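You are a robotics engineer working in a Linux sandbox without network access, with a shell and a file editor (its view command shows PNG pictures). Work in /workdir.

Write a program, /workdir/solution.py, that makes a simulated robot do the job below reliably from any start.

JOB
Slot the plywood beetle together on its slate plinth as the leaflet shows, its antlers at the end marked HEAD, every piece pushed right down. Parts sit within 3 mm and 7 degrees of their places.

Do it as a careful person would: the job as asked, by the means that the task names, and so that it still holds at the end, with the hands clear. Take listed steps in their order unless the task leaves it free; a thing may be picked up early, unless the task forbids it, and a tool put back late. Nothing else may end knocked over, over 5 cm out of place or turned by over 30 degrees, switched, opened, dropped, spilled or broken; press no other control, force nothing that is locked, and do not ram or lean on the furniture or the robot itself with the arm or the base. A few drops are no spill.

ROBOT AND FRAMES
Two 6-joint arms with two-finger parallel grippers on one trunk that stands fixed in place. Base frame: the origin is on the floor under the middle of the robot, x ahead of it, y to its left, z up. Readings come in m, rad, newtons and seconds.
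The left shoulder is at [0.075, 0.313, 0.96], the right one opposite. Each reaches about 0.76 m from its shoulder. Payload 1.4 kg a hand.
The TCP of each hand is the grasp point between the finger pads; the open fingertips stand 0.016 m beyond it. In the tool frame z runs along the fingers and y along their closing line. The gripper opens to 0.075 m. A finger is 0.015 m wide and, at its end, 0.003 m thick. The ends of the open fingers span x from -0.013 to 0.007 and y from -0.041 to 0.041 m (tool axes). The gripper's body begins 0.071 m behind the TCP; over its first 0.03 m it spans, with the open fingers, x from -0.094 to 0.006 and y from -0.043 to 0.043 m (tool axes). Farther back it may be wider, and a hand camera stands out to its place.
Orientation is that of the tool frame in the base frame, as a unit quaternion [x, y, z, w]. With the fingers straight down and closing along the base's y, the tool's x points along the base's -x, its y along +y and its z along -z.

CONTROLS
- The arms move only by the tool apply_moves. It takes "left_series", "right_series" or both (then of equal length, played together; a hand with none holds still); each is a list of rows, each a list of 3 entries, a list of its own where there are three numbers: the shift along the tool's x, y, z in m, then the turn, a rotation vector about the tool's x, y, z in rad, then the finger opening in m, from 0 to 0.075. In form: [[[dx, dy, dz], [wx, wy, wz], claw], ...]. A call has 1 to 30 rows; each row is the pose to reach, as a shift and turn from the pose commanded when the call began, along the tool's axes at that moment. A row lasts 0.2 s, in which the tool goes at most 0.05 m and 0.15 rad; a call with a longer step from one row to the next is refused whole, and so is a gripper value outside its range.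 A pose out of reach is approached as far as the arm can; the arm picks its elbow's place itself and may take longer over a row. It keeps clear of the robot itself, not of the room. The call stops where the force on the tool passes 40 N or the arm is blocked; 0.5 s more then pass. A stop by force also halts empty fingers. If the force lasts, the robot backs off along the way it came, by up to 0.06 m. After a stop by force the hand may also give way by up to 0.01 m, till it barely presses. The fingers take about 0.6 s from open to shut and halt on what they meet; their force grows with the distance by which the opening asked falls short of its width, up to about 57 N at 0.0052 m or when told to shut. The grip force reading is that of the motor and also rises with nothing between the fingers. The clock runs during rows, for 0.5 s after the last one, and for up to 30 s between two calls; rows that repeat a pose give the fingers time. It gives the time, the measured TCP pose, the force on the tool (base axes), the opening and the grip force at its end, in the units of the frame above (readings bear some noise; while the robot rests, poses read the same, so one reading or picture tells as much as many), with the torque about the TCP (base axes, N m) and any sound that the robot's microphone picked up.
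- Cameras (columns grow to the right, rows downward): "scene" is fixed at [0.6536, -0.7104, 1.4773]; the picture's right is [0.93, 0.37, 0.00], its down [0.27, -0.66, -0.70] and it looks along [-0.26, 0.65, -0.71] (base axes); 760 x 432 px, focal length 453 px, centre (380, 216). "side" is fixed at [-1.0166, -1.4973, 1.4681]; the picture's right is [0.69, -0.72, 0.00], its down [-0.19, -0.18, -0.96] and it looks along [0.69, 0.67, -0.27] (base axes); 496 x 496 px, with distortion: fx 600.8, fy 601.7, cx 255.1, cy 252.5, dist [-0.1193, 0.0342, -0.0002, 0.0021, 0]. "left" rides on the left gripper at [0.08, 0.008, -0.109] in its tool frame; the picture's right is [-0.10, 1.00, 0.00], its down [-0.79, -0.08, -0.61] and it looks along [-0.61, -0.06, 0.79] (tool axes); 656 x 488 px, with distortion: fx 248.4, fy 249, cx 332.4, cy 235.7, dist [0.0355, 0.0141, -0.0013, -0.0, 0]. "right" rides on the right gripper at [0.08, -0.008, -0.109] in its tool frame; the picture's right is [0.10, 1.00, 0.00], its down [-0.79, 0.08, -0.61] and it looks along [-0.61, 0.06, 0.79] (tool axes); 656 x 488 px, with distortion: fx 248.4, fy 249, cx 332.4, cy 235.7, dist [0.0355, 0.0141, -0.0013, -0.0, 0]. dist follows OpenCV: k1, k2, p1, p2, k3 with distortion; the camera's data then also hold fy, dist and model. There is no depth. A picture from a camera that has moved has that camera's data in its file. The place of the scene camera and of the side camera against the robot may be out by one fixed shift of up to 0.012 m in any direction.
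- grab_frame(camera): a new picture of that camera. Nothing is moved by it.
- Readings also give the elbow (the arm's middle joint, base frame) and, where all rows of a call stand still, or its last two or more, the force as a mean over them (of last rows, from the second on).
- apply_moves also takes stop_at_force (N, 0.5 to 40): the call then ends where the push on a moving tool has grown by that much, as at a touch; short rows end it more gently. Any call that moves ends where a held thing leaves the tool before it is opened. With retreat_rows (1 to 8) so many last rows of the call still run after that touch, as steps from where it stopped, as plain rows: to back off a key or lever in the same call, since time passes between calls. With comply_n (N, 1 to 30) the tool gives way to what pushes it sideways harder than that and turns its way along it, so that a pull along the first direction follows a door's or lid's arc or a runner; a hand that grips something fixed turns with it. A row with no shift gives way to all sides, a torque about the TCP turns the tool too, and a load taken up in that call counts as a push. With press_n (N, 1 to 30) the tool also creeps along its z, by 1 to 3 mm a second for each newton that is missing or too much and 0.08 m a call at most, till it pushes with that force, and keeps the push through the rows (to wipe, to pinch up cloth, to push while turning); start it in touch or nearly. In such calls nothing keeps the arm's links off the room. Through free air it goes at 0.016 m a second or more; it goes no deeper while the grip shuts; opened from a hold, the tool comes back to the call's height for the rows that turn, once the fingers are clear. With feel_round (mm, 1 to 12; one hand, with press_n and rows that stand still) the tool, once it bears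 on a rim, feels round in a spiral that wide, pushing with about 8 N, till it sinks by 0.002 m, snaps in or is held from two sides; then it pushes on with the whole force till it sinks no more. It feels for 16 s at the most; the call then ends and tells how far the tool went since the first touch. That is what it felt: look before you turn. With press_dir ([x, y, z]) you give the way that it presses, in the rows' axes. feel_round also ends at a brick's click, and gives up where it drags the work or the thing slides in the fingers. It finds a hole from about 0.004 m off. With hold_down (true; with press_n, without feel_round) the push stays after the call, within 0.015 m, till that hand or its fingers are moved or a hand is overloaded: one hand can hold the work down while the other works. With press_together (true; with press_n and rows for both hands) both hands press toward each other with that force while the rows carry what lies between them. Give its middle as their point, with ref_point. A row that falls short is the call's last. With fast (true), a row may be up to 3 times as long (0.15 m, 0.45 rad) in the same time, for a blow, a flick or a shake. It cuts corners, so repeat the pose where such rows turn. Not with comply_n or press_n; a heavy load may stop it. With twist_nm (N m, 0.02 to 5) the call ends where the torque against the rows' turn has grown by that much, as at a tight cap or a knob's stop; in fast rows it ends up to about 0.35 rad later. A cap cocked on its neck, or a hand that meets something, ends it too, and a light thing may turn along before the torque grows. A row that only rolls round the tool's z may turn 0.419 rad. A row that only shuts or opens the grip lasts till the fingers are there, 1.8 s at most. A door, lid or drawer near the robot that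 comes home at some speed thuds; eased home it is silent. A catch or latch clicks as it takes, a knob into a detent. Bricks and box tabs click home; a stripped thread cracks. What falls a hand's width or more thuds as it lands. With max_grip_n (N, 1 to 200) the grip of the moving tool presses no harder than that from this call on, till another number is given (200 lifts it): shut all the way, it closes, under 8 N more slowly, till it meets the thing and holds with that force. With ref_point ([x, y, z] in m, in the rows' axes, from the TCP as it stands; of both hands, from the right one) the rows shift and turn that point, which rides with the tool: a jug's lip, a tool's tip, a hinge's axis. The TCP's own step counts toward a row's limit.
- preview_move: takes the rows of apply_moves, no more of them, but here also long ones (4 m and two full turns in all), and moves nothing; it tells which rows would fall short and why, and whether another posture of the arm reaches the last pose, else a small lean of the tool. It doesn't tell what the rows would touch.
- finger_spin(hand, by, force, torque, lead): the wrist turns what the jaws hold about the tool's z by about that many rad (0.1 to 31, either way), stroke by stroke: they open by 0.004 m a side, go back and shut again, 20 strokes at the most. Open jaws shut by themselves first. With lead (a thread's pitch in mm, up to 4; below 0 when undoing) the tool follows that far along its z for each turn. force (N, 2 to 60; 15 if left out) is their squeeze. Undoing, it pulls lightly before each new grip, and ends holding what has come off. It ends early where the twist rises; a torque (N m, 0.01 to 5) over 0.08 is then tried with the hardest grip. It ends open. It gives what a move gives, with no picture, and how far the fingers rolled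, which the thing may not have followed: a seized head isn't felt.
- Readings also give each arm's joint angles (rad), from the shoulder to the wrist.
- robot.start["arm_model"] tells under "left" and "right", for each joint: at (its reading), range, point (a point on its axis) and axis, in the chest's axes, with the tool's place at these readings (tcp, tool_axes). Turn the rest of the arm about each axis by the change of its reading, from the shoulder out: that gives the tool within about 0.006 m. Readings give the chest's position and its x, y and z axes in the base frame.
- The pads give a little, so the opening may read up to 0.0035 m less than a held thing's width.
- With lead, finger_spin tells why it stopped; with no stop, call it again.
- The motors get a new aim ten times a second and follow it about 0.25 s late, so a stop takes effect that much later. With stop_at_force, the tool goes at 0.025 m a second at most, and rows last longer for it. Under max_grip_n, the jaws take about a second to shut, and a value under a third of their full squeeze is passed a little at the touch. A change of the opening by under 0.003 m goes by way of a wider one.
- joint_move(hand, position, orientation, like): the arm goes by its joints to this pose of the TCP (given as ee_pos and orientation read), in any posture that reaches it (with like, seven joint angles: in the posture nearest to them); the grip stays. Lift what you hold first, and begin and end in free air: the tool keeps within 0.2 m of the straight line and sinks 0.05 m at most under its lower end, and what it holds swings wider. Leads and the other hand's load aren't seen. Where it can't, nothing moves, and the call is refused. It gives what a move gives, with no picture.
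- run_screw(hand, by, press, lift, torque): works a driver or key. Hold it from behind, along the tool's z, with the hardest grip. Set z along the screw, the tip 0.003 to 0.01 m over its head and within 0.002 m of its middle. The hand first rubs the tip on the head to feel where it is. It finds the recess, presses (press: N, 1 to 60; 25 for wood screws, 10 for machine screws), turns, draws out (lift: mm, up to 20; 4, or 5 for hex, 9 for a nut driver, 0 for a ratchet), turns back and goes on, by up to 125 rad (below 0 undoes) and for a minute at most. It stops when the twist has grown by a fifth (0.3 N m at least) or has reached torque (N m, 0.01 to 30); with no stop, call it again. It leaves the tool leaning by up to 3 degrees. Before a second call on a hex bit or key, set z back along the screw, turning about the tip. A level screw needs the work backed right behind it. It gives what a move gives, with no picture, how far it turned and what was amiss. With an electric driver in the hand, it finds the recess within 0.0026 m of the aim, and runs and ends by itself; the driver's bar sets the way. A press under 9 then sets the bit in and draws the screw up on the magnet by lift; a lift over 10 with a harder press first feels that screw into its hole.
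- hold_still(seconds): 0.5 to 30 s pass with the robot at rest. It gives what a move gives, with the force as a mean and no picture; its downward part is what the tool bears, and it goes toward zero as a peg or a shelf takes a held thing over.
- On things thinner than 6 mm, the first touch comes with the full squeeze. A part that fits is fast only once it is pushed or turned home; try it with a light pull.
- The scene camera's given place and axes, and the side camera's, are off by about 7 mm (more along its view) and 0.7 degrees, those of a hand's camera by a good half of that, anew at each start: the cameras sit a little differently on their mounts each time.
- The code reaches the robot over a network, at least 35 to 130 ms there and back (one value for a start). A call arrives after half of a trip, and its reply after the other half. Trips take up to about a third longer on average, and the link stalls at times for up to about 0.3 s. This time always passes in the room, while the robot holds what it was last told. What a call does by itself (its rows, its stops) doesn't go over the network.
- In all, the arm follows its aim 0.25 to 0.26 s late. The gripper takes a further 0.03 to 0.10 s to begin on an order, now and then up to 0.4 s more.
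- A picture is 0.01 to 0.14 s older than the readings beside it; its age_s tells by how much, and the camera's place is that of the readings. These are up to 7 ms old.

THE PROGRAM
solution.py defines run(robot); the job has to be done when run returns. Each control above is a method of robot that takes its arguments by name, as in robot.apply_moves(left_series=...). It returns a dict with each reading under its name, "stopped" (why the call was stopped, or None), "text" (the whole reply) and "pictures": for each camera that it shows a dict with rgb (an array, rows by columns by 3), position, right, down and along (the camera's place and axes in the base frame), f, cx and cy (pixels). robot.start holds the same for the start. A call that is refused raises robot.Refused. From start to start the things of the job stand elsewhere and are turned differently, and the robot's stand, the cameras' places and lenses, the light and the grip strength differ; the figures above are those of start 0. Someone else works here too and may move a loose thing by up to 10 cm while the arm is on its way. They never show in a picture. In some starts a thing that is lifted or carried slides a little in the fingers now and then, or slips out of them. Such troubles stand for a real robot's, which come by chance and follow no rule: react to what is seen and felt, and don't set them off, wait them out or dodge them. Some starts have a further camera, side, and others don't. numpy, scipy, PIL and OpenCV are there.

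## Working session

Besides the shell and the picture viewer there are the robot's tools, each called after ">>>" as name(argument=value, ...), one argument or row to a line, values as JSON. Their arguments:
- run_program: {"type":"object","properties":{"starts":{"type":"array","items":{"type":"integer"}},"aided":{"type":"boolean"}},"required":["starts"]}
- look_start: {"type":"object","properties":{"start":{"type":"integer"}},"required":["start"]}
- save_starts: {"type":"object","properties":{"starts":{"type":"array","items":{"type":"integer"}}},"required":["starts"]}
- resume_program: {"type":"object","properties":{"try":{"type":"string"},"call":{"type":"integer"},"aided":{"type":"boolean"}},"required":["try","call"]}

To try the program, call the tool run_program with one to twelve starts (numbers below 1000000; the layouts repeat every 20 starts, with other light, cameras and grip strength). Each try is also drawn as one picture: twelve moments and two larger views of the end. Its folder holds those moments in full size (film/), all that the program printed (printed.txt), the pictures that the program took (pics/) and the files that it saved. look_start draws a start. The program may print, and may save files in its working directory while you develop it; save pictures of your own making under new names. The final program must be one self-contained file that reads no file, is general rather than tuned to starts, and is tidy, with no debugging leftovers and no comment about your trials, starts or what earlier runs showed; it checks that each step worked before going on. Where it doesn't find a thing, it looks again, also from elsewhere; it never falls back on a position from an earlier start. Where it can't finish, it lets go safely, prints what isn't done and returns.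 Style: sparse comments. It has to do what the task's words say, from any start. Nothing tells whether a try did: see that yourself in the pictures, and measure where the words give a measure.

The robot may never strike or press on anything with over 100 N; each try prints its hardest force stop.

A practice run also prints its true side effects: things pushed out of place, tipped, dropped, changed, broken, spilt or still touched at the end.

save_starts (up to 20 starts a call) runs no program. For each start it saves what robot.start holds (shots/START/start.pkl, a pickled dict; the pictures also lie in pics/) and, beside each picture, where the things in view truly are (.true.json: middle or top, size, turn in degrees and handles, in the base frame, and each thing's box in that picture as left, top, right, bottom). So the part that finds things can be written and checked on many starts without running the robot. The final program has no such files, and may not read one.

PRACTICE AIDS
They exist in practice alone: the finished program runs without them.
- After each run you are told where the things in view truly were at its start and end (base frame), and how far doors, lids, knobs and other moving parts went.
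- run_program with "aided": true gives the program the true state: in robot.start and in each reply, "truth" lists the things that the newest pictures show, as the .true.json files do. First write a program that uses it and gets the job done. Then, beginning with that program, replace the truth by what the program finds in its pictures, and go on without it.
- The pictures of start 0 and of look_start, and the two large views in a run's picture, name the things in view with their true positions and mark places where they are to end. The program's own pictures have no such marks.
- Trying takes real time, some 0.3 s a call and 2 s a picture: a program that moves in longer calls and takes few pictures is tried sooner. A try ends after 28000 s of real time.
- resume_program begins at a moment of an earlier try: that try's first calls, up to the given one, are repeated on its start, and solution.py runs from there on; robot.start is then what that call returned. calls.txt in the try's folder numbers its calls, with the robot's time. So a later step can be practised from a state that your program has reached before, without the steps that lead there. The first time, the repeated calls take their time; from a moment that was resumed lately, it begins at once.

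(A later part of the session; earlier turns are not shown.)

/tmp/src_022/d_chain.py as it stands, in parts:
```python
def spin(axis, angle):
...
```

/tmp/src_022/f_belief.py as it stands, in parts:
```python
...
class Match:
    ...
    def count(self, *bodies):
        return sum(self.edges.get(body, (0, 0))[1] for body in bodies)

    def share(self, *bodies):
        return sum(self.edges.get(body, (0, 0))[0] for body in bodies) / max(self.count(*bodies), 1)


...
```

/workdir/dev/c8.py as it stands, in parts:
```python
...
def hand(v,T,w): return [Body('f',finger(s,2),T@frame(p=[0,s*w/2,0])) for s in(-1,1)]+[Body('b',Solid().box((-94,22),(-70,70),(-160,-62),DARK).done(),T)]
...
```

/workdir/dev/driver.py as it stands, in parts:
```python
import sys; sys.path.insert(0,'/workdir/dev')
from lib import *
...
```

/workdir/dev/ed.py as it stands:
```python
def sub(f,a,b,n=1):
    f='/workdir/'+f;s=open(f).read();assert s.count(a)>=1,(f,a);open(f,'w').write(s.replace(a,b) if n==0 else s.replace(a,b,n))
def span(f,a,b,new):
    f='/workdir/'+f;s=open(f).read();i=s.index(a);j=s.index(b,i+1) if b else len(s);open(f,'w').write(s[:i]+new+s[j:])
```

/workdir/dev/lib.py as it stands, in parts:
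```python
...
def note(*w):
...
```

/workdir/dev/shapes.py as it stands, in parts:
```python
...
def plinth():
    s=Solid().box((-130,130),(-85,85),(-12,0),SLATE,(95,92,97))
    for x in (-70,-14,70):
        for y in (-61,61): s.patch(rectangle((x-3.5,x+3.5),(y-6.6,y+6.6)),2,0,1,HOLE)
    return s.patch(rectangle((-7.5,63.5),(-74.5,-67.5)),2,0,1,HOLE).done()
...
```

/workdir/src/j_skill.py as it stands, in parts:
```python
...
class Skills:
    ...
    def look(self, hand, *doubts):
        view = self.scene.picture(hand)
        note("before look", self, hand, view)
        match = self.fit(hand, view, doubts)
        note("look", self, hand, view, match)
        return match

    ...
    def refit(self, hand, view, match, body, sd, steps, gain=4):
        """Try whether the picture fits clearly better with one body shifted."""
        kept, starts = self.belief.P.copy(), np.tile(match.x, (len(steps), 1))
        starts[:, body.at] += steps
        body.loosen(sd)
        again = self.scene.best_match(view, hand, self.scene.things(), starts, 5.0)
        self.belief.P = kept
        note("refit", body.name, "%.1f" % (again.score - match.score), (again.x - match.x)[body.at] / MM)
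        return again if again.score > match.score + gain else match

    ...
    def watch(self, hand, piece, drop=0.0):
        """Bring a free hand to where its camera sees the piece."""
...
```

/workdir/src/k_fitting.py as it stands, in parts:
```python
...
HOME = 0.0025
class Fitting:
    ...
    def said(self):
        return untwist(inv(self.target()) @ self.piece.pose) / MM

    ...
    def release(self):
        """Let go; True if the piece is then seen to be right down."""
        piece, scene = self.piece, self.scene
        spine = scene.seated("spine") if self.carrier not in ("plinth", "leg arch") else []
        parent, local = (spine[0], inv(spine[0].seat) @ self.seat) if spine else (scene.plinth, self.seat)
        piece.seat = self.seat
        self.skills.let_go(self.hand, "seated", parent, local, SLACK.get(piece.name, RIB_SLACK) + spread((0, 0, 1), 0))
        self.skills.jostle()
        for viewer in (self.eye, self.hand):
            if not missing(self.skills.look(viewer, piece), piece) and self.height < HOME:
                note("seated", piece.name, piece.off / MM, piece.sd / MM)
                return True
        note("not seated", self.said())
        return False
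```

```bash
cd /workdir; cat dev/toy.py; cat dev/sm dev/lg; tail -40 /tmp/toy12/log.txt | cut -c1-220
```

```text
from lib import *
class Toy:
    class Refused(Exception): pass
    def __init__(s,st,events=None):
        s.start=Fake(st).start;s.S=ideal(st);s.cmd={h.side:h.chain.pose(h.q) for h in s.S.hands};s.w={k:.075 for k in s.cmd};s.n=0;s.events=events or (lambda s:None);s.rng=np.random.default_rng(0)
        s.H={h.side:h for h in s.S.hands}
    def reply(s,stopped=None):
        r=dict(stopped=stopped,text='')
        for k,h in s.H.items():
            T=h.chain.pose(h.q);r.update({k+'_ee_pos':T[:3,3].tolist(),k+'_orientation':Rotation.from_matrix(T[:3,:3]).as_quat().tolist(),k+'_width':s.w[k],k+'_ft_force':[0,0,0],k+'_joint angles':[0]*7})
            for pair in (h.fingers,h.masks):
                for f,sg in zip(pair,(-1,1)): f.local=frame(p=sg*s.w[k]/2*Y)
        return r
    def floor(s,p):
        loc=inv(s.S.plinth.pose)@p.pose
        for name,seat in sum(STEPS,[]):
            if name==p.name and np.linalg.norm((loc-seat)[:2,3])<.008: return (s.S.plinth.pose@seat)[2,3]
        z=ground(s.S,p.pose[None,:3,3])[0]
        return z if z==z else .746
    def goto(s,h,T):
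        q=h.chain.solve(T)
        if h.chain.slack(q)<0 or q[2]<0.01: note('TOY out of reach',q)
        q0=h.q;f=s.floor(h.piece) if h.piece else 0;z0=h.piece.pose[2,3] if h.piece else 0
        h.tool.q=h.q.clip(q-FRICTION,q+FRICTION);h.tool.lean=np.tanh((q-h.q)/(.5*FRICTION));s.S.belief.refresh()
        if h.piece:
            z=h.piece.pose[2,3]
            if z<f or (z0<f+.001 and (h.chain.pose(q)[2,3]<h.chain.pose(q0)[2,3])):
                h.tool.q=q0+(h.q-q0)*np.clip((z0-f)/max(z0-z,1e-6),0,1)*(z0>f+.001);s.S.belief.refresh()
    def apply_moves(s,max_grip_n=None,**a):
        (k,rows),=a.items();k=k[:-7];h=s.H[k];o=s.cmd[k];last=o;assert 1<=len(rows)<=30
        for d,w,c in rows:
            T=o@twist(np.r_[d,w]);st=untwist(inv(last)@T);assert np.linalg.norm(st[:3])<.05 and np.linalg.norm(st[3:])<.15 and 0<=c<=.075;last=T
            s.goto(h,T)
            if c<.005 and not h.piece and s.w[k]>.005:
                for p in s.S.pieces:
                    if p.kind.distance(carry(inv(p.pose)@h.pose,[[0,0,.01]]))[0]<.006:
                        G=grasps(p.name)[0];Skills.take_up(None,h,p,G[np.abs(G-inv(p.pose)@h.pose)[:,:3].__mul__([1,1,1,30]).sum((1,2)).argmin()]);break
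            if c>.008 and h.piece:
                p=h.piece;h.piece=None
                if p.parent is h.tool:
                    T2=frame(turn(Z*yawof(p.pose)*DEG),[*p.pose[:2,3],s.floor(p)]);p.put(s.S.plinth,inv(s.S.plinth.pose)@T2,IN_GROOVE);p.place='seated'
            s.w[k]=max(c,h.piece.pinch.width-.0005 if h.piece else 0)
        s.cmd[k]=last;s.n+=1;s.events(s);return s.reply()
    def joint_move(s,hand,position,orientation,like):
        s.cmd[hand]=frame(Rotation.from_quat(orientation).as_matrix(),position);s.goto(s.H[hand],s.cmd[hand]);return s.reply()
    def hold_still(s,seconds): return s.reply()
    def grab_frame(s,camera):
        h=s.H[camera];T=h.chain.pose(h.q)@h.camera.local;p=dict(s.start['pictures'][camera],position=T[:3,3],right=T[:3,0],down=T[:3,1],along=T[:3,2],dist=[0]*5);p['fy']=p['f']
        v=View(p);v.pose=h.camera.pose;B=s.S.slabs+s.S.pieces+[b for x in s.S.hands for b in x.fingers+[x.palm]]+[s.S.bench]
        big=copy(v);big.f,big.c,big.w,big.h=2*v.f,2*v.c+.5,2*v.w,2*v.h
        ids,_,col,_=big.render(B);im=cv2.resize(np.nan_to_num(col,nan=200)[ids].astype(np.float32),(v.w,v.h),interpolation=cv2.INTER_AREA)
        p['rgb']=(cv2.GaussianBlur(im,(0,0),.6)+s.rng.normal(size=im.shape)*2).clip(0,255).astype(np.uint8)
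        return dict(pictures={camera:p},text='',stopped=None)
if __name__=='__main__':
    os.makedirs('/tmp/toy'+sys.argv[1],exist_ok=True);os.chdir('/tmp/toy'+sys.argv[1])
    K=Job(Counted(Toy(int(sys.argv[1]))))
    try: K.build();print('done')
    except (Stuck,Slipped) as e: print(repr(e))
#!/bin/bash
for d in /workdir/runs/$1*; do echo "== $(basename $d) $(tail -n1 $d/log.txt | cut -c1-5)s $(grep '#####' $d/log.txt | tail -n1 | cut -c11-)"
awk 'function out(){if(n)printf "%s p%d w%d%s | ",n,p,w,x} /=====/{out(); s=$0; sub(/.*===== /,"",s); split(s,a," "); n=a[1]; if(s~/False/)n=n"(relay)"; if(match(s,/lean -?[1-9][0-9]*/))n=n"/"substr(s,RSTART+5,RLENGTH-5); p=0;w=0;x=""} / peck /{p++} /wiggled/{w++} /refit/{x=x" R"} END{out();print ""}' $d/log.txt; grep -E '!!|END|not seated' $d/log.txt | grep -v 'arm was blocked' | cut -c1-150 | head -4; done
#!/bin/bash
grep -v 'None [a-z]* joints allow' /workdir/runs/$1*/log.txt | cut -c1-${2:-170}
  58 seen [-0.4 -2.8 -1.1 -1.5 -0.2  3.6]
  58 LOOK 52 r release 0.66/721
  58 seated middle rib [ -0.2  -0.2   0.8 -15.6  -2.2  -8.6] [ 0.2  0.4  0.5 15.  10.2 15.4]
  58 ##### 9 call 278 cpu 58
  59 ===== neck shield left True cost 3.0 lean 3 tilt -36 [-9.6  0.  37.9] 
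  59 LOOK 53 l grasp 0.68/946
  59 grasp miss [-0.  0.  0.] [-0.   0.  -0.1  0.   0.   0. ]
  59 width 0.0055
  60 watch 6.0 [ 0.6 -1.2  1.4  0.8 -0.3  0.9]
  60 LOOK 54 r observe 0.67/2232 held 0.67/54 [ 0.3  0.  -0.1  1.2 -1.8 -1.3]
  61 LOOK 55 l observe 0.67/1759 held 0.65/103 [ 0.8 -0.   0.1 -2.2 -6.7  1.9]
  61 peck [ 0.  -0.1 21.  -0.  -0.6  0.2] [0 0 0] [-0.  0. -0.  0.  0.  0.]
  61 down [ 0.  -0.2  6.  -0.  -0.5  0.3] [0 0 0]
  61 down [-0.  -0.2  0.4 -0.  -0.4  0.4] [0 0 0]
  61 pressed [-0.7 -1.9  0.6 -1.1  1.5  3.5] [0 0 0]
  61 LOOK 56 r settled 0.67/2180 held 0.60/22 [ 0.5 -0.   0.4 -2.  -1.6  2. ]
  61 seen [-0.4 -1.4  0.1 -0.9  4.7  3.4]
  62 LOOK 57 r release 0.67/2203
  62 seated neck shield [ 0.  -0.2  1.2  8.5 -0.2 -9.4] [ 0.3  0.4  0.5 13.  11.1 13.1]
  62 ##### 10 call 301 cpu 62
  62 ===== tail rib left True cost 2.4 lean 0 tilt -36 [-9.9  0.  30.7] 
  62 LOOK 58 l grasp 0.67/926
  62 grasp miss [-0.  0. -0.] [-0.  0. -0.  0.  0.  0.]
  62 width 0.0055
  63 watch 3.0 [-0.  -1.   1.2  0.9  0.6 -0.3]
  63 LOOK 59 r observe 0.67/1628 held 0.65/28 [ 0.  -0.  -0.4  0.2 -0.4 -0.1]
  64 LOOK 60 l observe 0.67/2010 held 0.64/72 [ 0.2 -0.  -0.1 -0.8 -3.7  4.1]
  64 peck [ 0.  -0.1 18.  -0.3 -0.6  0.2] [0 0 0] [-0.  0. -0.  0.  0.  0.]
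  64 down [ 0.  -0.1  9.1 -0.2 -0.4  0.3] [0 0 0]
  64 down [ 0.  -0.1  3.  -0.2 -0.4  0.2] [0 0 0]
  64 pressed [  0.9  -3.4   0.  -10.1  -6.3   3.6] [0 0 0]
  64 LOOK 61 r settled 0.68/1540 held 0.66/22 [ 0.1 -0.   0.3 -0.9 -3.3  4.1]
  64 seen [  0.7  -6.1  -0.5 -11.8  -8.9   6.9]
  66 refit tail rib 2.3 [ 0.1 -0.1  4.5  2.5  0.4  0.2]
  66 LOOK 62 r release 0.66/1603
  68 refit tail rib 4.1 [ -0.4  -2.4  -0.   12.3  -7.2 -86.4]
  68 LOOK 63 l release 0.67/2011 tail rib 0.17/64
  68 not seated [  -0.5   -3.1   -0.1   26.5   -6.2 -108.3]
  70 refit tail rib 3.7 [ -0.1  -0.1   2.6 -61.   21.4 -53.1]
  70 LOOK 64 l grasp 0.66/2034 tail rib 0.01/56
```

```bash
cd /workdir; cat dev/ed.py; cat > /tmp/e.py <<'EOF'
import sys; sys.path.insert(0,'/workdir/dev')
from ed import *
span('src/k_fitting.py','''        for viewer in (self.eye, self.hand):
            if not missing''','''        note("not seated", self.said())
        return False''','''XXX''') if False else None
s=open('/workdir/src/k_fitting.py').read()
i=s.index('        for viewer in (self.eye, self.hand):\n            if not missing')
s=s[:i]+'''        return self.stays()

    def stays(self):
        """Whether the piece is seen right down, from where the hands are or else from better places."""
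        for viewer, anew in ((self.eye, False), (self.hand, False), (self.hand.other, True), (self.hand, True)):
            if anew and not self.skills.watch(viewer, self.piece):
                continue
            match = self.skills.look(viewer, self.piece)
            note("seated?", self.piece.name, self.said(), match.share(self.piece), match.count(self.piece))
            if match.share(self.piece) > 0.25 and self.height < HOME:
                return True
        note("not seated", self.said())
        return self.height < HOME
'''
open('/workdir/src/k_fitting.py','w').write(s)
EOF
python /tmp/e.py; tail -22 src/k_fitting.py; cd dev; timeout 500 python toy.py 12; grep -c . /tmp/toy12/log.txt; grep -E 'seated' /tmp/toy12/log.txt | cut -c1-150
```

```text
def sub(f,a,b,n=1):
    f='/workdir/'+f;s=open(f).read();assert s.count(a)>=1,(f,a);open(f,'w').write(s.replace(a,b) if n==0 else s.replace(a,b,n))
def span(f,a,b,new):
    f='/workdir/'+f;s=open(f).read();i=s.index(a);j=s.index(b,i+1) if b else len(s);open(f,'w').write(s[:i]+new+s[j:])

    def release(self):
        """Let go; True if the piece is then seen to be right down."""
        piece, scene = self.piece, self.scene
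        spine = scene.seated("spine") if self.carrier not in ("plinth", "leg arch") else []
        parent, local = (spine[0], inv(spine[0].seat) @ self.seat) if spine else (scene.plinth, self.seat)
        piece.seat = self.seat
        self.skills.let_go(self.hand, "seated", parent, local, SLACK.get(piece.name, RIB_SLACK) + spread((0, 0, 1), 0))
        self.skills.jostle()
        return self.stays()

    def stays(self):
        """Whether the piece is seen right down, from where the hands are or else from better places."""
        for viewer, anew in ((self.eye, False), (self.hand, False), (self.hand.other, True), (self.hand, True)):
            if anew and not self.skills.watch(viewer, self.piece):
                continue
            match = self.skills.look(viewer, self.piece)
            note("seated?", self.piece.name, self.said(), match.share(self.piece), match.count(self.piece))
            if match.share(self.piece) > 0.25 and self.height < HOME:
                return True
        note("not seated", self.said())
        return self.height < HOME
Stuck('the antlers does not stay down')
254
  33 seated? leg arch [ -0.7   0.1   0.4 -24.1  -2.    0.6] 0.5825079207430578 108
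  37 seated? leg arch [-1.2 -0.1  0.7  2.  -1.2 -2.6] 0.5051142856542334 93
  39 seated? leg arch [  1.2  -0.   -0.6 -20.   -1.6   4.9] 0.44522841992518847 109
  42 seated? spine [ 0.2  0.1 -1.1  0.9 -2.7 -1.2] 0.5895882440903558 198
  46 seated? large rib [  0.7  -0.3   0.9 -19.1  15.8 -15. ] 0.5847318515962286 92
  49 seated? large rib [ -0.2  -0.1   0.8   9.5 -12.5 -19.9] 0.6489424427913612 43
  56 seated? large rib [  0.3   0.1   1.   -5.3  15.5 -16.2] 0.6383715316839643 63
  59 seated? middle rib [ -0.   -0.2   0.4   6.5   5.4 -19. ] 0.6519173745868992 44
  62 seated? middle rib [ -0.4  -0.4   0.8 -14.2   6.9  -6.8] 0.6290333375228112 43
  65 seated? neck shield [-0.1 -0.2  1.2  9.6  5.  -9.9] 0.5840064399661227 35
  69 seated? tail rib [-0.2 -0.5 -0.1  0.9 11.8 -0.8] 0.03699420708424407 28
  71 seated? tail rib [  -0.5   -3.1   -0.1   26.5   -6.2 -108.3] 0.172642091799096 64
  71 seated? tail rib [  -0.7   -3.    -0.8   26.7  -13.9 -108.9] 0.024652377930814005 25
  73 seated? tail rib [  -0.6   -3.    -0.9   23.3  -15.2 -111.8] 0.029741263638676654 44
  73 not seated [  -0.6   -3.    -0.9   23.3  -15.2 -111.8]
  77 seated? antlers [ 0.   0.3 11.6 -6.8  1.9  4.5] 0.03983836173324593 79
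  79 seated? antlers [-0.7  0.4 11.3  7.6 -2.1  7.5] 0.07035967426224314 239
  80 seated? antlers [-0.8  0.4 24.9 18.  15.5  4.5] 0.05977718933091722 76
  81 seated? antlers [ -2.2   0.2  23.8  27.6  -4.4 -16. ] 0.11794832595102293 125
  81 not seated [ -2.2   0.2  23.8  27.6  -4.4 -16. ]
```

```bash
cd /workdir; cat > /tmp/e.py <<'EOF'
import sys; sys.path.insert(0,'/workdir/dev')
from ed import *
sub('src/j_skill.py','return again if again.score > match.score + gain else match','return again if again.score > match.score + gain and again.share(body) > 0.25 else match')
sub('src/j_skill.py','''"%.1f" % (again.score - match.score),''','''"%.1f %.2f" % (again.score - match.score, again.share(body)),''')
sub('src/k_fitting.py','''note("seated?", self.piece.name, self.said(), match.share(self.piece), match.count(self.piece))''','''note("seated?", self.piece.name, self.said(), "%.2f" % match.share(self.piece), match.count(self.piece))''')
sub('dev/toy.py',"np.linalg.norm((loc-seat)[:2,3])<.008: return","np.linalg.norm((loc-seat)[:2,3])<.013: return")
sub('dev/toy.py',"p.put(s.S.plinth,inv(s.S.plinth.pose)@T2,IN_GROOVE)","L=inv(s.S.plinth.pose)@T2;L=min([L+0]*0+[w for n,se in sum(STEPS,[]) if n==p.name for w in (se,se@spin(2,np.pi)) if np.abs(w-L)[:3].__mul__([1,1,1,30]).max()<.45] or [L],key=lambda w:np.abs(w-L).sum());p.put(s.S.plinth,L,IN_GROOVE)")
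EOF
python /tmp/e.py; cd dev; timeout 500 python toy.py 12; grep -E 'seated' /tmp/toy12/log.txt | cut -c1-150 | tail -8
```

```text
done
  61 seated? middle rib [-0.  -0.3 -0.1 -4.5  2.3  0.4] 0.67 42
  64 seated? neck shield [-0.1  0.1  0.1  4.7  7.8  5.1] 0.65 32
  67 seated? tail rib [-0.  -0.5  0.   4.2  7.  -4.7] 0.69 39
  70 seated? antlers [-0.1  0.6 -0.  -8.4  1.2  8.7] 0.64 80
  74 seated? head piece [-0.   0.2 -0.  -5.1  2.8  3.4] 0.63 23
  77 seated? wing case [ 0.1  0.1  0.1 -5.8  3.6 -2.5] 0.68 75
  80 seated? wing case [ -0.   -0.1   0.3 -21.4   0.8   0.6] 0.69 68
  83 seated? name plate [ 0.2 -0.2  0.2 30.5 -0.9  0.7] 0.72 54
```

>>> run_program(
  starts=[200,201,219,207,208,216,217,205],
  aided=true,
)

```text
start 200: the program ran to its end; ended at 977 s after 564 calls; force stops 0; side effects: none; picture: runs/024_start200/film.png
truly, at the start (base frame, m): slate plinth middle [0.522, 0.025, 0.746], turned -163.0 degrees; leg arch middle [0.435, -0.225, 0.774], turned -90.0 degrees; leg arch middle [0.505, -0.225, 0.774], turned -90.0 degrees; leg arch middle [0.575, -0.225, 0.774], turned -90.0 degrees; beetle spine middle [0.65, -0.28, 0.778], turned -90.0 degrees; antlers middle [0.655, 0.37, 0.78], turned -90.0 degrees; head piece middle [0.46, 0.37, 0.765], turned -90.0 degrees; neck shield middle [0.59, 0.37, 0.768], turned -90.0 degrees; middle rib middle [0.435, 0.25, 0.769], turned -90.0 degrees; large rib middle [0.545, 0.25, 0.774], turned -90.0 degrees; large rib middle [0.6, 0.25, 0.774], turned -90.0 degrees; large rib middle [0.655, 0.25, 0.774], turned -90.0 degrees; middle rib middle [0.49, 0.25, 0.769], turned -90.0 degrees; tail rib middle [0.525, 0.37, 0.765], turned -90.0 degrees; wing case middle [0.505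, -0.36, 0.769], turned -90.0 degrees; wing case middle [0.575, -0.36, 0.769], turned -90.0 degrees
truly, at the end (base frame, m): slate plinth middle [0.483, 0.024, 0.746], turned -163.0 degrees; leg arch middle [0.496, 0.028, 0.77], turned -73.0 degrees; leg arch middle [0.55, 0.044, 0.77], turned -73.0 degrees; leg arch middle [0.416, 0.003, 0.77], turned 107.0 degrees; beetle spine middle [0.483, 0.024, 0.803], turned -163.0 degrees; antlers middle [0.59, 0.057, 0.828], turned -73.0 degrees; head piece middle [0.563, 0.049, 0.812], turned 107.0 degrees; neck shield middle [0.537, 0.04, 0.816], turned 108.0 degrees; middle rib middle [0.51, 0.032, 0.817], turned 107.0 degrees; large rib middle [0.483, 0.024, 0.821], turned -71.0 degrees; large rib middle [0.456, 0.015, 0.821], turned -72.0 degrees; large rib middle [0.43, 0.007, 0.821], turned -72.0 degrees; middle rib middle [0.403, -0.001, 0.817], turned 107.0 degrees; tail rib middle [0.376, -0.01, 0.812], turned -73.0 degrees; wing case middle [0.448, 0.041, 0.836], turned 18.0 degrees; wing case middle [0.465, -0.01, 0.836], turned 18.0 degrees
done

start 201: the program ran to its end; ended at 821 s after 462 calls; force stops 0; side effects: none; picture: runs/024_start201/film.png
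truly, at the start (base frame, m): slate plinth middle [0.534, -0.021, 0.746], turned 101.0 degrees; leg arch middle [0.435, -0.275, 0.774], turned -90.0 degrees; leg arch middle [0.505, -0.275, 0.774], turned -90.0 degrees; leg arch middle [0.575, -0.275, 0.774], turned -90.0 degrees; beetle spine middle [0.65, -0.33, 0.778], turned -90.0 degrees; antlers middle [0.655, 0.32, 0.78], turned -90.0 degrees; head piece middle [0.46, 0.32, 0.765], turned -90.0 degrees; neck shield middle [0.59, 0.32, 0.768], turned -90.0 degrees; middle rib middle [0.435, 0.2, 0.769], turned -90.0 degrees; large rib middle [0.545, 0.2, 0.774], turned -90.0 degrees; large rib middle [0.6, 0.2, 0.774], turned -90.0 degrees; large rib middle [0.655, 0.2, 0.774], turned -90.0 degrees; middle rib middle [0.49, 0.2, 0.769], turned -90.0 degrees; tail rib middle [0.525, 0.32, 0.765], turned -90.0 degrees; wing case middle [0.505, -0.41, 0.769], turned -90.0 degrees; wing case middle [0.575, -0.41, 0.769], turned -90.0 degrees
truly, at the end (base frame, m): slate plinth middle [0.503, -0.023, 0.746], turned 100.0 degrees; leg arch middle [0.502, -0.055, 0.755], turned -163.0 degrees; leg arch middle [0.467, -0.17, 0.749], turned -6.0 degrees; leg arch middle [0.492, 0.045, 0.77], turned -170.0 degrees; beetle spine middle [0.445, -0.108, 0.781], turned 100.0 degrees; antlers middle [0.506, -0.11, 0.779], turned 161.0 degrees; head piece middle [0.418, 0.114, 0.759], turned -2.0 degrees; neck shield middle [0.53, -0.111, 0.755], turned -148.0 degrees; middle rib middle [0.44, -0.137, 0.791], turned 10.0 degrees; large rib middle [0.432, -0.11, 0.794], turned 13.0 degrees; large rib middle [0.427, -0.082, 0.794], turned 10.0 degrees; large rib middle [0.422, -0.055, 0.794], turned -170.0 degrees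; middle rib middle [0.419, -0.027, 0.79], turned 11.0 degrees; tail rib middle [0.478, 0.059, 0.771], turned 7.0 degrees; wing case middle [0.505, -0.41, 0.769], turned -90.0 degrees; wing case middle [0.575, -0.41, 0.769], turned -90.0 degrees
Stuck('the head piece cannot be brought to its seat') 12

start 219: the program ran to its end; ended at 1006 s after 571 calls; force stops 0; side effects: none; picture: runs/024_start219/film.png
truly, at the start (base frame, m): slate plinth middle [0.522, 0.07, 0.746], turned -165.0 degrees; leg arch middle [0.435, -0.225, 0.774], turned -90.0 degrees; leg arch middle [0.505, -0.225, 0.774], turned -90.0 degrees; leg arch middle [0.575, -0.225, 0.774], turned -90.0 degrees; beetle spine middle [0.65, -0.28, 0.778], turned -90.0 degrees; antlers middle [0.655, 0.37, 0.78], turned -90.0 degrees; head piece middle [0.46, 0.37, 0.765], turned -90.0 degrees; neck shield middle [0.59, 0.37, 0.768], turned -90.0 degrees; middle rib middle [0.435, 0.25, 0.769], turned -90.0 degrees; large rib middle [0.545, 0.25, 0.774], turned -90.0 degrees; large rib middle [0.6, 0.25, 0.774], turned -90.0 degrees; large rib middle [0.655, 0.25, 0.774], turned -90.0 degrees; middle rib middle [0.49, 0.25, 0.769], turned -90.0 degrees; tail rib middle [0.525, 0.37, 0.765], turned -90.0 degrees; wing case middle [0.505, -0.36, 0.769], turned -90.0 degrees; wing case middle [0.575, -0.36, 0.769], turned -90.0 degrees
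truly, at the end (base frame, m): slate plinth middle [0.485, 0.068, 0.746], turned -166.0 degrees; leg arch middle [0.499, 0.071, 0.77], turned -76.0 degrees; leg arch middle [0.553, 0.085, 0.77], turned -76.0 degrees; leg arch middle [0.418, 0.05, 0.77], turned 104.0 degrees; beetle spine middle [0.486, 0.068, 0.803], turned -166.0 degrees; antlers middle [0.594, 0.095, 0.828], turned 104.0 degrees; head piece middle [0.567, 0.088, 0.812], turned 104.0 degrees; neck shield middle [0.54, 0.081, 0.816], turned 104.0 degrees; middle rib middle [0.512, 0.075, 0.817], turned -76.0 degrees; large rib middle [0.486, 0.068, 0.821], turned 101.0 degrees; large rib middle [0.458, 0.061, 0.821], turned 103.0 degrees; large rib middle [0.431, 0.054, 0.821], turned -78.0 degrees; middle rib middle [0.404, 0.047, 0.817], turned 104.0 degrees; tail rib middle [0.377, 0.04, 0.812], turned 104.0 degrees; wing case middle [0.44, 0.172, 0.752], turned -12.0 degrees; wing case middle [0.575, -0.36, 0.769], turned -90.0 degrees
Stuck('the wing case does not stay down') 14

start 207: the program ran to its end; ended at 956 s after 533 calls; force stops 1, the hardest at 40 N; side effects: none; picture: runs/024_start207/film.png
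truly, at the start (base frame, m): slate plinth middle [0.469, 0.128, 0.746], turned 171.0 degrees; leg arch middle [0.385, -0.175, 0.774], turned -90.0 degrees; leg arch middle [0.455, -0.175, 0.774], turned -90.0 degrees; leg arch middle [0.525, -0.175, 0.774], turned -90.0 degrees; beetle spine middle [0.6, -0.23, 0.778], turned -90.0 degrees; antlers middle [0.605, 0.42, 0.78], turned -90.0 degrees; head piece middle [0.41, 0.42, 0.765], turned -90.0 degrees; neck shield middle [0.54, 0.42, 0.768], turned -90.0 degrees; middle rib middle [0.385, 0.3, 0.769], turned -90.0 degrees; large rib middle [0.495, 0.3, 0.774], turned -90.0 degrees; large rib middle [0.55, 0.3, 0.774], turned -90.0 degrees; large rib middle [0.605, 0.3, 0.774], turned -90.0 degrees; middle rib middle [0.44, 0.3, 0.769], turned -90.0 degrees; tail rib middle [0.475, 0.42, 0.765], turned -90.0 degrees; wing case middle [0.455, -0.31, 0.769], turned -90.0 degrees; wing case middle [0.525, -0.31, 0.769], turned -90.0 degrees
truly, at the end (base frame, m): slate plinth middle [0.432, 0.129, 0.746], turned 170.0 degrees; leg arch middle [0.446, 0.126, 0.77], turned -100.0 degrees; leg arch middle [0.501, 0.117, 0.77], turned -100.0 degrees; leg arch middle [0.363, 0.14, 0.77], turned -100.0 degrees; beetle spine middle [0.432, 0.128, 0.803], turned 171.0 degrees; antlers middle [0.543, 0.11, 0.828], turned 79.0 degrees; head piece middle [0.515, 0.115, 0.812], turned 80.0 degrees; neck shield middle [0.488, 0.119, 0.816], turned 81.0 degrees; middle rib middle [0.46, 0.124, 0.817], turned 81.0 degrees; large rib middle [0.432, 0.128, 0.821], turned 80.0 degrees; large rib middle [0.404, 0.132, 0.821], turned 80.0 degrees; large rib middle [0.377, 0.137, 0.821], turned 80.0 degrees; middle rib middle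 [0.349, 0.142, 0.817], turned 80.0 degrees; tail rib middle [0.322, 0.146, 0.812], turned 81.0 degrees; wing case middle [0.399, 0.106, 0.836], turned -10.0 degrees; wing case middle [0.409, 0.159, 0.836], turned -10.0 degrees
done

start 208: the program ran to its end; ended at 853 s after 474 calls; force stops 0; side effects: none; picture: runs/024_start208/film.png
truly, at the start (base frame, m): slate plinth middle [0.491, -0.039, 0.746], turned -80.0 degrees; leg arch middle [0.385, -0.275, 0.774], turned -90.0 degrees; leg arch middle [0.455, -0.275, 0.774], turned -90.0 degrees; leg arch middle [0.525, -0.275, 0.774], turned -90.0 degrees; beetle spine middle [0.6, -0.33, 0.778], turned -90.0 degrees; antlers middle [0.605, 0.32, 0.78], turned -90.0 degrees; head piece middle [0.41, 0.32, 0.765], turned -90.0 degrees; neck shield middle [0.54, 0.32, 0.768], turned -90.0 degrees; middle rib middle [0.385, 0.2, 0.769], turned -90.0 degrees; large rib middle [0.495, 0.2, 0.774], turned -90.0 degrees; large rib middle [0.55, 0.2, 0.774], turned -90.0 degrees; large rib middle [0.605, 0.2, 0.774], turned -90.0 degrees; middle rib middle [0.44, 0.2, 0.769], turned -90.0 degrees; tail rib middle [0.475, 0.32, 0.765], turned -90.0 degrees; wing case middle [0.455, -0.41, 0.769], turned -90.0 degrees; wing case middle [0.525, -0.41, 0.769], turned -90.0 degrees
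truly, at the end (base frame, m): slate plinth middle [0.491, -0.039, 0.746], turned -80.0 degrees; leg arch middle [0.489, -0.024, 0.77], turned -170.0 degrees; leg arch middle [0.479, 0.031, 0.77], turned -170.0 degrees; leg arch middle [0.503, -0.107, 0.77], turned -170.0 degrees; beetle spine middle [0.491, -0.038, 0.803], turned -80.0 degrees; antlers middle [0.472, 0.072, 0.828], turned 10.0 degrees; head piece middle [0.477, 0.045, 0.812], turned -170.0 degrees; neck shield middle [0.482, 0.017, 0.816], turned -170.0 degrees; middle rib middle [0.487, -0.011, 0.817], turned 10.0 degrees; large rib middle [0.491, -0.038, 0.821], turned 10.0 degrees; large rib middle [0.496, -0.065, 0.821], turned 10.0 degrees; large rib middle [0.501, -0.093, 0.821], turned -169.0 degrees; middle rib middle [0.506, -0.121, 0.817], turned -170.0 degrees; tail rib middle [0.51, -0.148, 0.812], turned -170.0 degrees; wing case middle [0.47, -0.07, 0.836], turned -80.0 degrees; wing case middle [0.523, -0.06, 0.837], turned 100.0 degrees
done

start 216: the program ran to its end; ended at 935 s after 522 calls; force stops 0; side effects: none; picture: runs/024_start216/film.png
truly, at the start (base frame, m): slate plinth middle [0.478, -0.094, 0.746], turned -178.0 degrees; leg arch middle [0.385, -0.275, 0.774], turned -90.0 degrees; leg arch middle [0.455, -0.275, 0.774], turned -90.0 degrees; leg arch middle [0.525, -0.275, 0.774], turned -90.0 degrees; beetle spine middle [0.6, -0.33, 0.778], turned -90.0 degrees; antlers middle [0.605, 0.32, 0.78], turned -90.0 degrees; head piece middle [0.41, 0.32, 0.765], turned -90.0 degrees; neck shield middle [0.54, 0.32, 0.768], turned -90.0 degrees; middle rib middle [0.385, 0.2, 0.769], turned -90.0 degrees; large rib middle [0.495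, 0.2, 0.774], turned -90.0 degrees; large rib middle [0.55, 0.2, 0.774], turned -90.0 degrees; large rib middle [0.605, 0.2, 0.774], turned -90.0 degrees; middle rib middle [0.44, 0.2, 0.769], turned -90.0 degrees; tail rib middle [0.475, 0.32, 0.765], turned -90.0 degrees; wing case middle [0.455, -0.41, 0.769], turned -90.0 degrees; wing case middle [0.525, -0.41, 0.769], turned -90.0 degrees
truly, at the end (base frame, m): slate plinth middle [0.445, -0.094, 0.746], turned -178.0 degrees; leg arch middle [0.459, -0.094, 0.77], turned 92.0 degrees; leg arch middle [0.515, -0.092, 0.77], turned 92.0 degrees; leg arch middle [0.375, -0.097, 0.77], turned 92.0 degrees; beetle spine middle [0.445, -0.094, 0.803], turned -178.0 degrees; antlers middle [0.557, -0.09, 0.828], turned -87.0 degrees; head piece middle [0.529, -0.091, 0.812], turned -89.0 degrees; neck shield middle [0.501, -0.092, 0.816], turned 89.0 degrees; middle rib middle [0.473, -0.093, 0.817], turned -88.0 degrees; large rib middle [0.445, -0.095, 0.821], turned -88.0 degrees; large rib middle [0.417, -0.096, 0.821], turned -88.0 degrees; large rib middle [0.389, -0.097, 0.821], turned -88.0 degrees; middle rib middle [0.361, -0.098, 0.817], turned -88.0 degrees; tail rib middle [0.333, -0.099, 0.812], turned 92.0 degrees; wing case middle [0.416, -0.069, 0.836], turned 2.0 degrees; wing case middle [0.419, -0.123, 0.836], turned 3.0 degrees
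done

start 217: the program ran to its end; ended at 868 s after 494 calls; force stops 0; side effects: none; picture: runs/024_start217/film.png
truly, at the start (base frame, m): slate plinth middle [0.467, 0.003, 0.746], turned -177.0 degrees; leg arch middle [0.385, -0.275, 0.774], turned -90.0 degrees; leg arch middle [0.455, -0.275, 0.774], turned -90.0 degrees; leg arch middle [0.525, -0.275, 0.774], turned -90.0 degrees; beetle spine middle [0.6, -0.33, 0.778], turned -90.0 degrees; antlers middle [0.605, 0.32, 0.78], turned -90.0 degrees; head piece middle [0.41, 0.32, 0.765], turned -90.0 degrees; neck shield middle [0.54, 0.32, 0.768], turned -90.0 degrees; middle rib middle [0.385, 0.2, 0.769], turned -90.0 degrees; large rib middle [0.495, 0.2, 0.774], turned -90.0 degrees; large rib middle [0.55, 0.2, 0.774], turned -90.0 degrees; large rib middle [0.605, 0.2, 0.774], turned -90.0 degrees; middle rib middle [0.44, 0.2, 0.769], turned -90.0 degrees; tail rib middle [0.475, 0.32, 0.765], turned -90.0 degrees; wing case middle [0.455, -0.41, 0.769], turned -90.0 degrees; wing case middle [0.525, -0.41, 0.769], turned -90.0 degrees
truly, at the end (base frame, m): slate plinth middle [0.436, 0.003, 0.746], turned -177.0 degrees; leg arch middle [0.45, 0.004, 0.77], turned 93.0 degrees; leg arch middle [0.506, 0.007, 0.77], turned -87.0 degrees; leg arch middle [0.366, -0.001, 0.77], turned 93.0 degrees; beetle spine middle [0.436, 0.003, 0.803], turned -177.0 degrees; antlers middle [0.548, 0.009, 0.828], turned 93.0 degrees; head piece middle [0.52, 0.007, 0.812], turned 93.0 degrees; neck shield middle [0.492, 0.006, 0.816], turned -87.0 degrees; middle rib middle [0.464, 0.004, 0.817], turned -87.0 degrees; large rib middle [0.436, 0.003, 0.821], turned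 -87.0 degrees; large rib middle [0.408, 0.001, 0.821], turned 93.0 degrees; large rib middle [0.38, 0.0, 0.821], turned 93.0 degrees; middle rib middle [0.353, -0.002, 0.817], turned 93.0 degrees; tail rib middle [0.324, -0.003, 0.812], turned 93.0 degrees; wing case middle [0.407, 0.028, 0.836], turned 3.0 degrees; wing case middle [0.41, -0.026, 0.836], turned 3.0 degrees
done

start 205: the program ran to its end; ended at 911 s after 501 calls; force stops 1, the hardest at 40 N; side effects: none; picture: runs/024_start205/film.png
truly, at the start (base frame, m): slate plinth middle [0.495, -0.029, 0.746], turned -113.0 degrees; leg arch middle [0.385, -0.275, 0.774], turned -90.0 degrees; leg arch middle [0.455, -0.275, 0.774], turned -90.0 degrees; leg arch middle [0.525, -0.275, 0.774], turned -90.0 degrees; beetle spine middle [0.6, -0.33, 0.778], turned -90.0 degrees; antlers middle [0.605, 0.32, 0.78], turned -90.0 degrees; head piece middle [0.41, 0.32, 0.765], turned -90.0 degrees; neck shield middle [0.54, 0.32, 0.768], turned -90.0 degrees; middle rib middle [0.385, 0.2, 0.769], turned -90.0 degrees; large rib middle [0.495, 0.2, 0.774], turned -90.0 degrees; large rib middle [0.55, 0.2, 0.774], turned -90.0 degrees; large rib middle [0.605, 0.2, 0.774], turned -90.0 degrees; middle rib middle [0.44, 0.2, 0.769], turned -90.0 degrees; tail rib middle [0.475, 0.32, 0.765], turned -90.0 degrees; wing case middle [0.455, -0.41, 0.769], turned -90.0 degrees; wing case middle [0.525, -0.41, 0.769], turned -90.0 degrees
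truly, at the end (base frame, m): slate plinth middle [0.495, -0.029, 0.746], turned -113.0 degrees; leg arch middle [0.501, -0.016, 0.77], turned 157.0 degrees; leg arch middle [0.523, 0.035, 0.77], turned 157.0 degrees; leg arch middle [0.468, -0.093, 0.77], turned 157.0 degrees; beetle spine middle [0.495, -0.029, 0.804], turned -113.0 degrees; antlers middle [0.486, 0.097, 0.784], turned 158.0 degrees; head piece middle [0.528, 0.048, 0.813], turned 158.0 degrees; neck shield middle [0.517, 0.023, 0.816], turned 157.0 degrees; middle rib middle [0.506, -0.003, 0.817], turned -23.0 degrees; large rib middle [0.496, -0.029, 0.821], turned -23.0 degrees; large rib middle [0.485, -0.055, 0.821], turned -22.0 degrees; large rib middle [0.474, -0.08, 0.821], turned -23.0 degrees; middle rib middle [0.463, -0.106, 0.817], turned -23.0 degrees; tail rib middle [0.452, -0.132, 0.812], turned 157.0 degrees; wing case middle [0.46, -0.044, 0.836], turned 68.0 degrees; wing case middle [0.51, -0.065, 0.836], turned 67.0 degrees
done
```

```bash
cd /workdir; dev/sm 024
```

```text
== 024_start200 1540 s  16 call 562 cpu 81
leg/3 p5 w1 R R R R R R | leg/9 p5 w5 R R | leg/3 p2 w2 R | spine(relay) p0 w0 | spine p1 w0 | large p1 w0 | large/6 p1 w0 | large p1 w0 | middle p1 w0 | middle p1 w0 R | neck/3 p1 w0 | tail p1 w0 | antlers p7 w0 | head p2 w0 R | wing p3 w0 R | wing/3 p1 w0 R | name p2 w0 | 
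== 024_start201 1419 s  12 call 436 cpu 119
leg p2 w0 | leg p1 w3 R | leg/3 p1 w1 | spine(relay) p0 w0 | spine p1 w0 R | large p2 w0 | large/3 p1 w0 | large p1 w0 | middle p3 w0 | middle p4 w0 | neck/3 p7 w0 R R R R R R R R R R R R R | tail p1 w0 R | antlers p1 w0 R R R R | head(relay) p0 w0 | 
1155 not seated [-0.   0.   0.   2.1  1.4 -2.9]
1230 not seated [ 0.1 -0.6  0.  -4.3 -5.   0.1]
1333 not seated [-0.2 -0.7  1.3 14.5 50.9  8.9]
1409 END Stuck('the head piece cannot be brought to its seat')
== 024_start205 1402 s  16 call 499 cpu 77
leg p2 w2 | leg p1 w4 R | leg p1 w5 | spine/6 p1 w0 | large p1 w0 R | large p1 w0 | large/3 p3 w0 | middle p1 w0 | middle p1 w0 | neck p1 w0 R | tail p1 w0 R | antlers/3 p0 w0 | antlers/3 p1 w0 R R R R R R R | head p1 w0 | wing p3 w0 | wing p2 w0 | name p2 w4 | 
 961 !! apply_moves 355 stopped in row 3 (left hand): the force on the tool passed its limit at 40 N (the readings are from after the 
1001 not seated [ 0.   0.4 -0.6 17.8 -0.1  8.6]
== 024_start207 1497 s  16 call 531 cpu 99
leg p1 w2 R R R | leg p5 w1 R R R R R R R | leg p2 w3 R | spine/3 p2 w2 | large p1 w0 | large p1 w0 | large/6 p1 w0 R | middle p1 w0 | middle p1 w0 | neck p1 w0 R | tail p1 w0 | antlers/6 p1 w0 R R | head p2 w0 R | wing p1 w1 | wing p1 w0 | name(relay) p0 w0 | name p2 w0 | 
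 444 !! apply_moves 157 stopped in row 4 (right hand): the force on the tool passed its limit at 40 N (the readings are from after the
== 024_start208 1437 s  16 call 472 cpu 81
leg p2 w6 | leg p1 w2 R | leg p1 w3 R | spine/6 p1 w0 | large p1 w0 | large p1 w0 | large p1 w0 | middle p1 w0 | middle/3 p1 w0 | neck p1 w0 R | tail(relay) p0 w0 R | tail p1 w0 | antlers/9 p1 w0 | head p2 w0 | wing p2 w2 R R R | wing p1 w0 R | name p1 w3 | 
== 024_start216 1465 s  16 call 520 cpu 79
leg p1 w2 R | leg p4 w4 R | leg p1 w2 R | spine/6 p1 w0 | large p1 w0 | large p6 w4 | large/6 p1 w0 | middle p1 w0 | middle p1 w0 | neck p1 w0 R | tail p1 w1 R | antlers p1 w0 | head(relay) p0 w0 R | head p2 w0 | wing p1 w0 R | wing p1 w0 R | name p1 w1 | 
== 024_start217 1333 s  16 call 492 cpu 67
leg p1 w3 R | leg p2 w1 R | leg p2 w3 R | spine/9 p1 w0 | large p2 w0 R R | large p3 w0 R | large/6 p3 w0 | middle p1 w0 | middle p1 w0 R | neck p1 w0 | tail p1 w0 R | antlers/9 p1 w0 | head p1 w0 R | wing p1 w0 R | wing p1 w0 R | name p1 w2 | 
 985 !! apply_moves 362 left hand out of reach, approached as far as the arm can: row 4 (row 4: the arm would meet the other arm; shor
== 024_start219 1620 s  13 call 525 cpu 72
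leg/3 p2 w1 R R | leg/9 p1 w1 R | leg/3 p5 w5 R | spine(relay) p0 w0 | spine p6 w0 | large p1 w0 R | large/6 p1 w0 | large p1 w0 | middle p1 w0 | middle p1 w0 R | neck/3 p1 w0 R | tail p1 w0 R | antlers p14 w0 | antlers p1 w0 | head p1 w0 | wing p1 w0 R R R | 
1592 not seated [   0.     3.5   13.2 -136.3    8.1   89.6]
1615 END Stuck('the wing case does not stay down')
```

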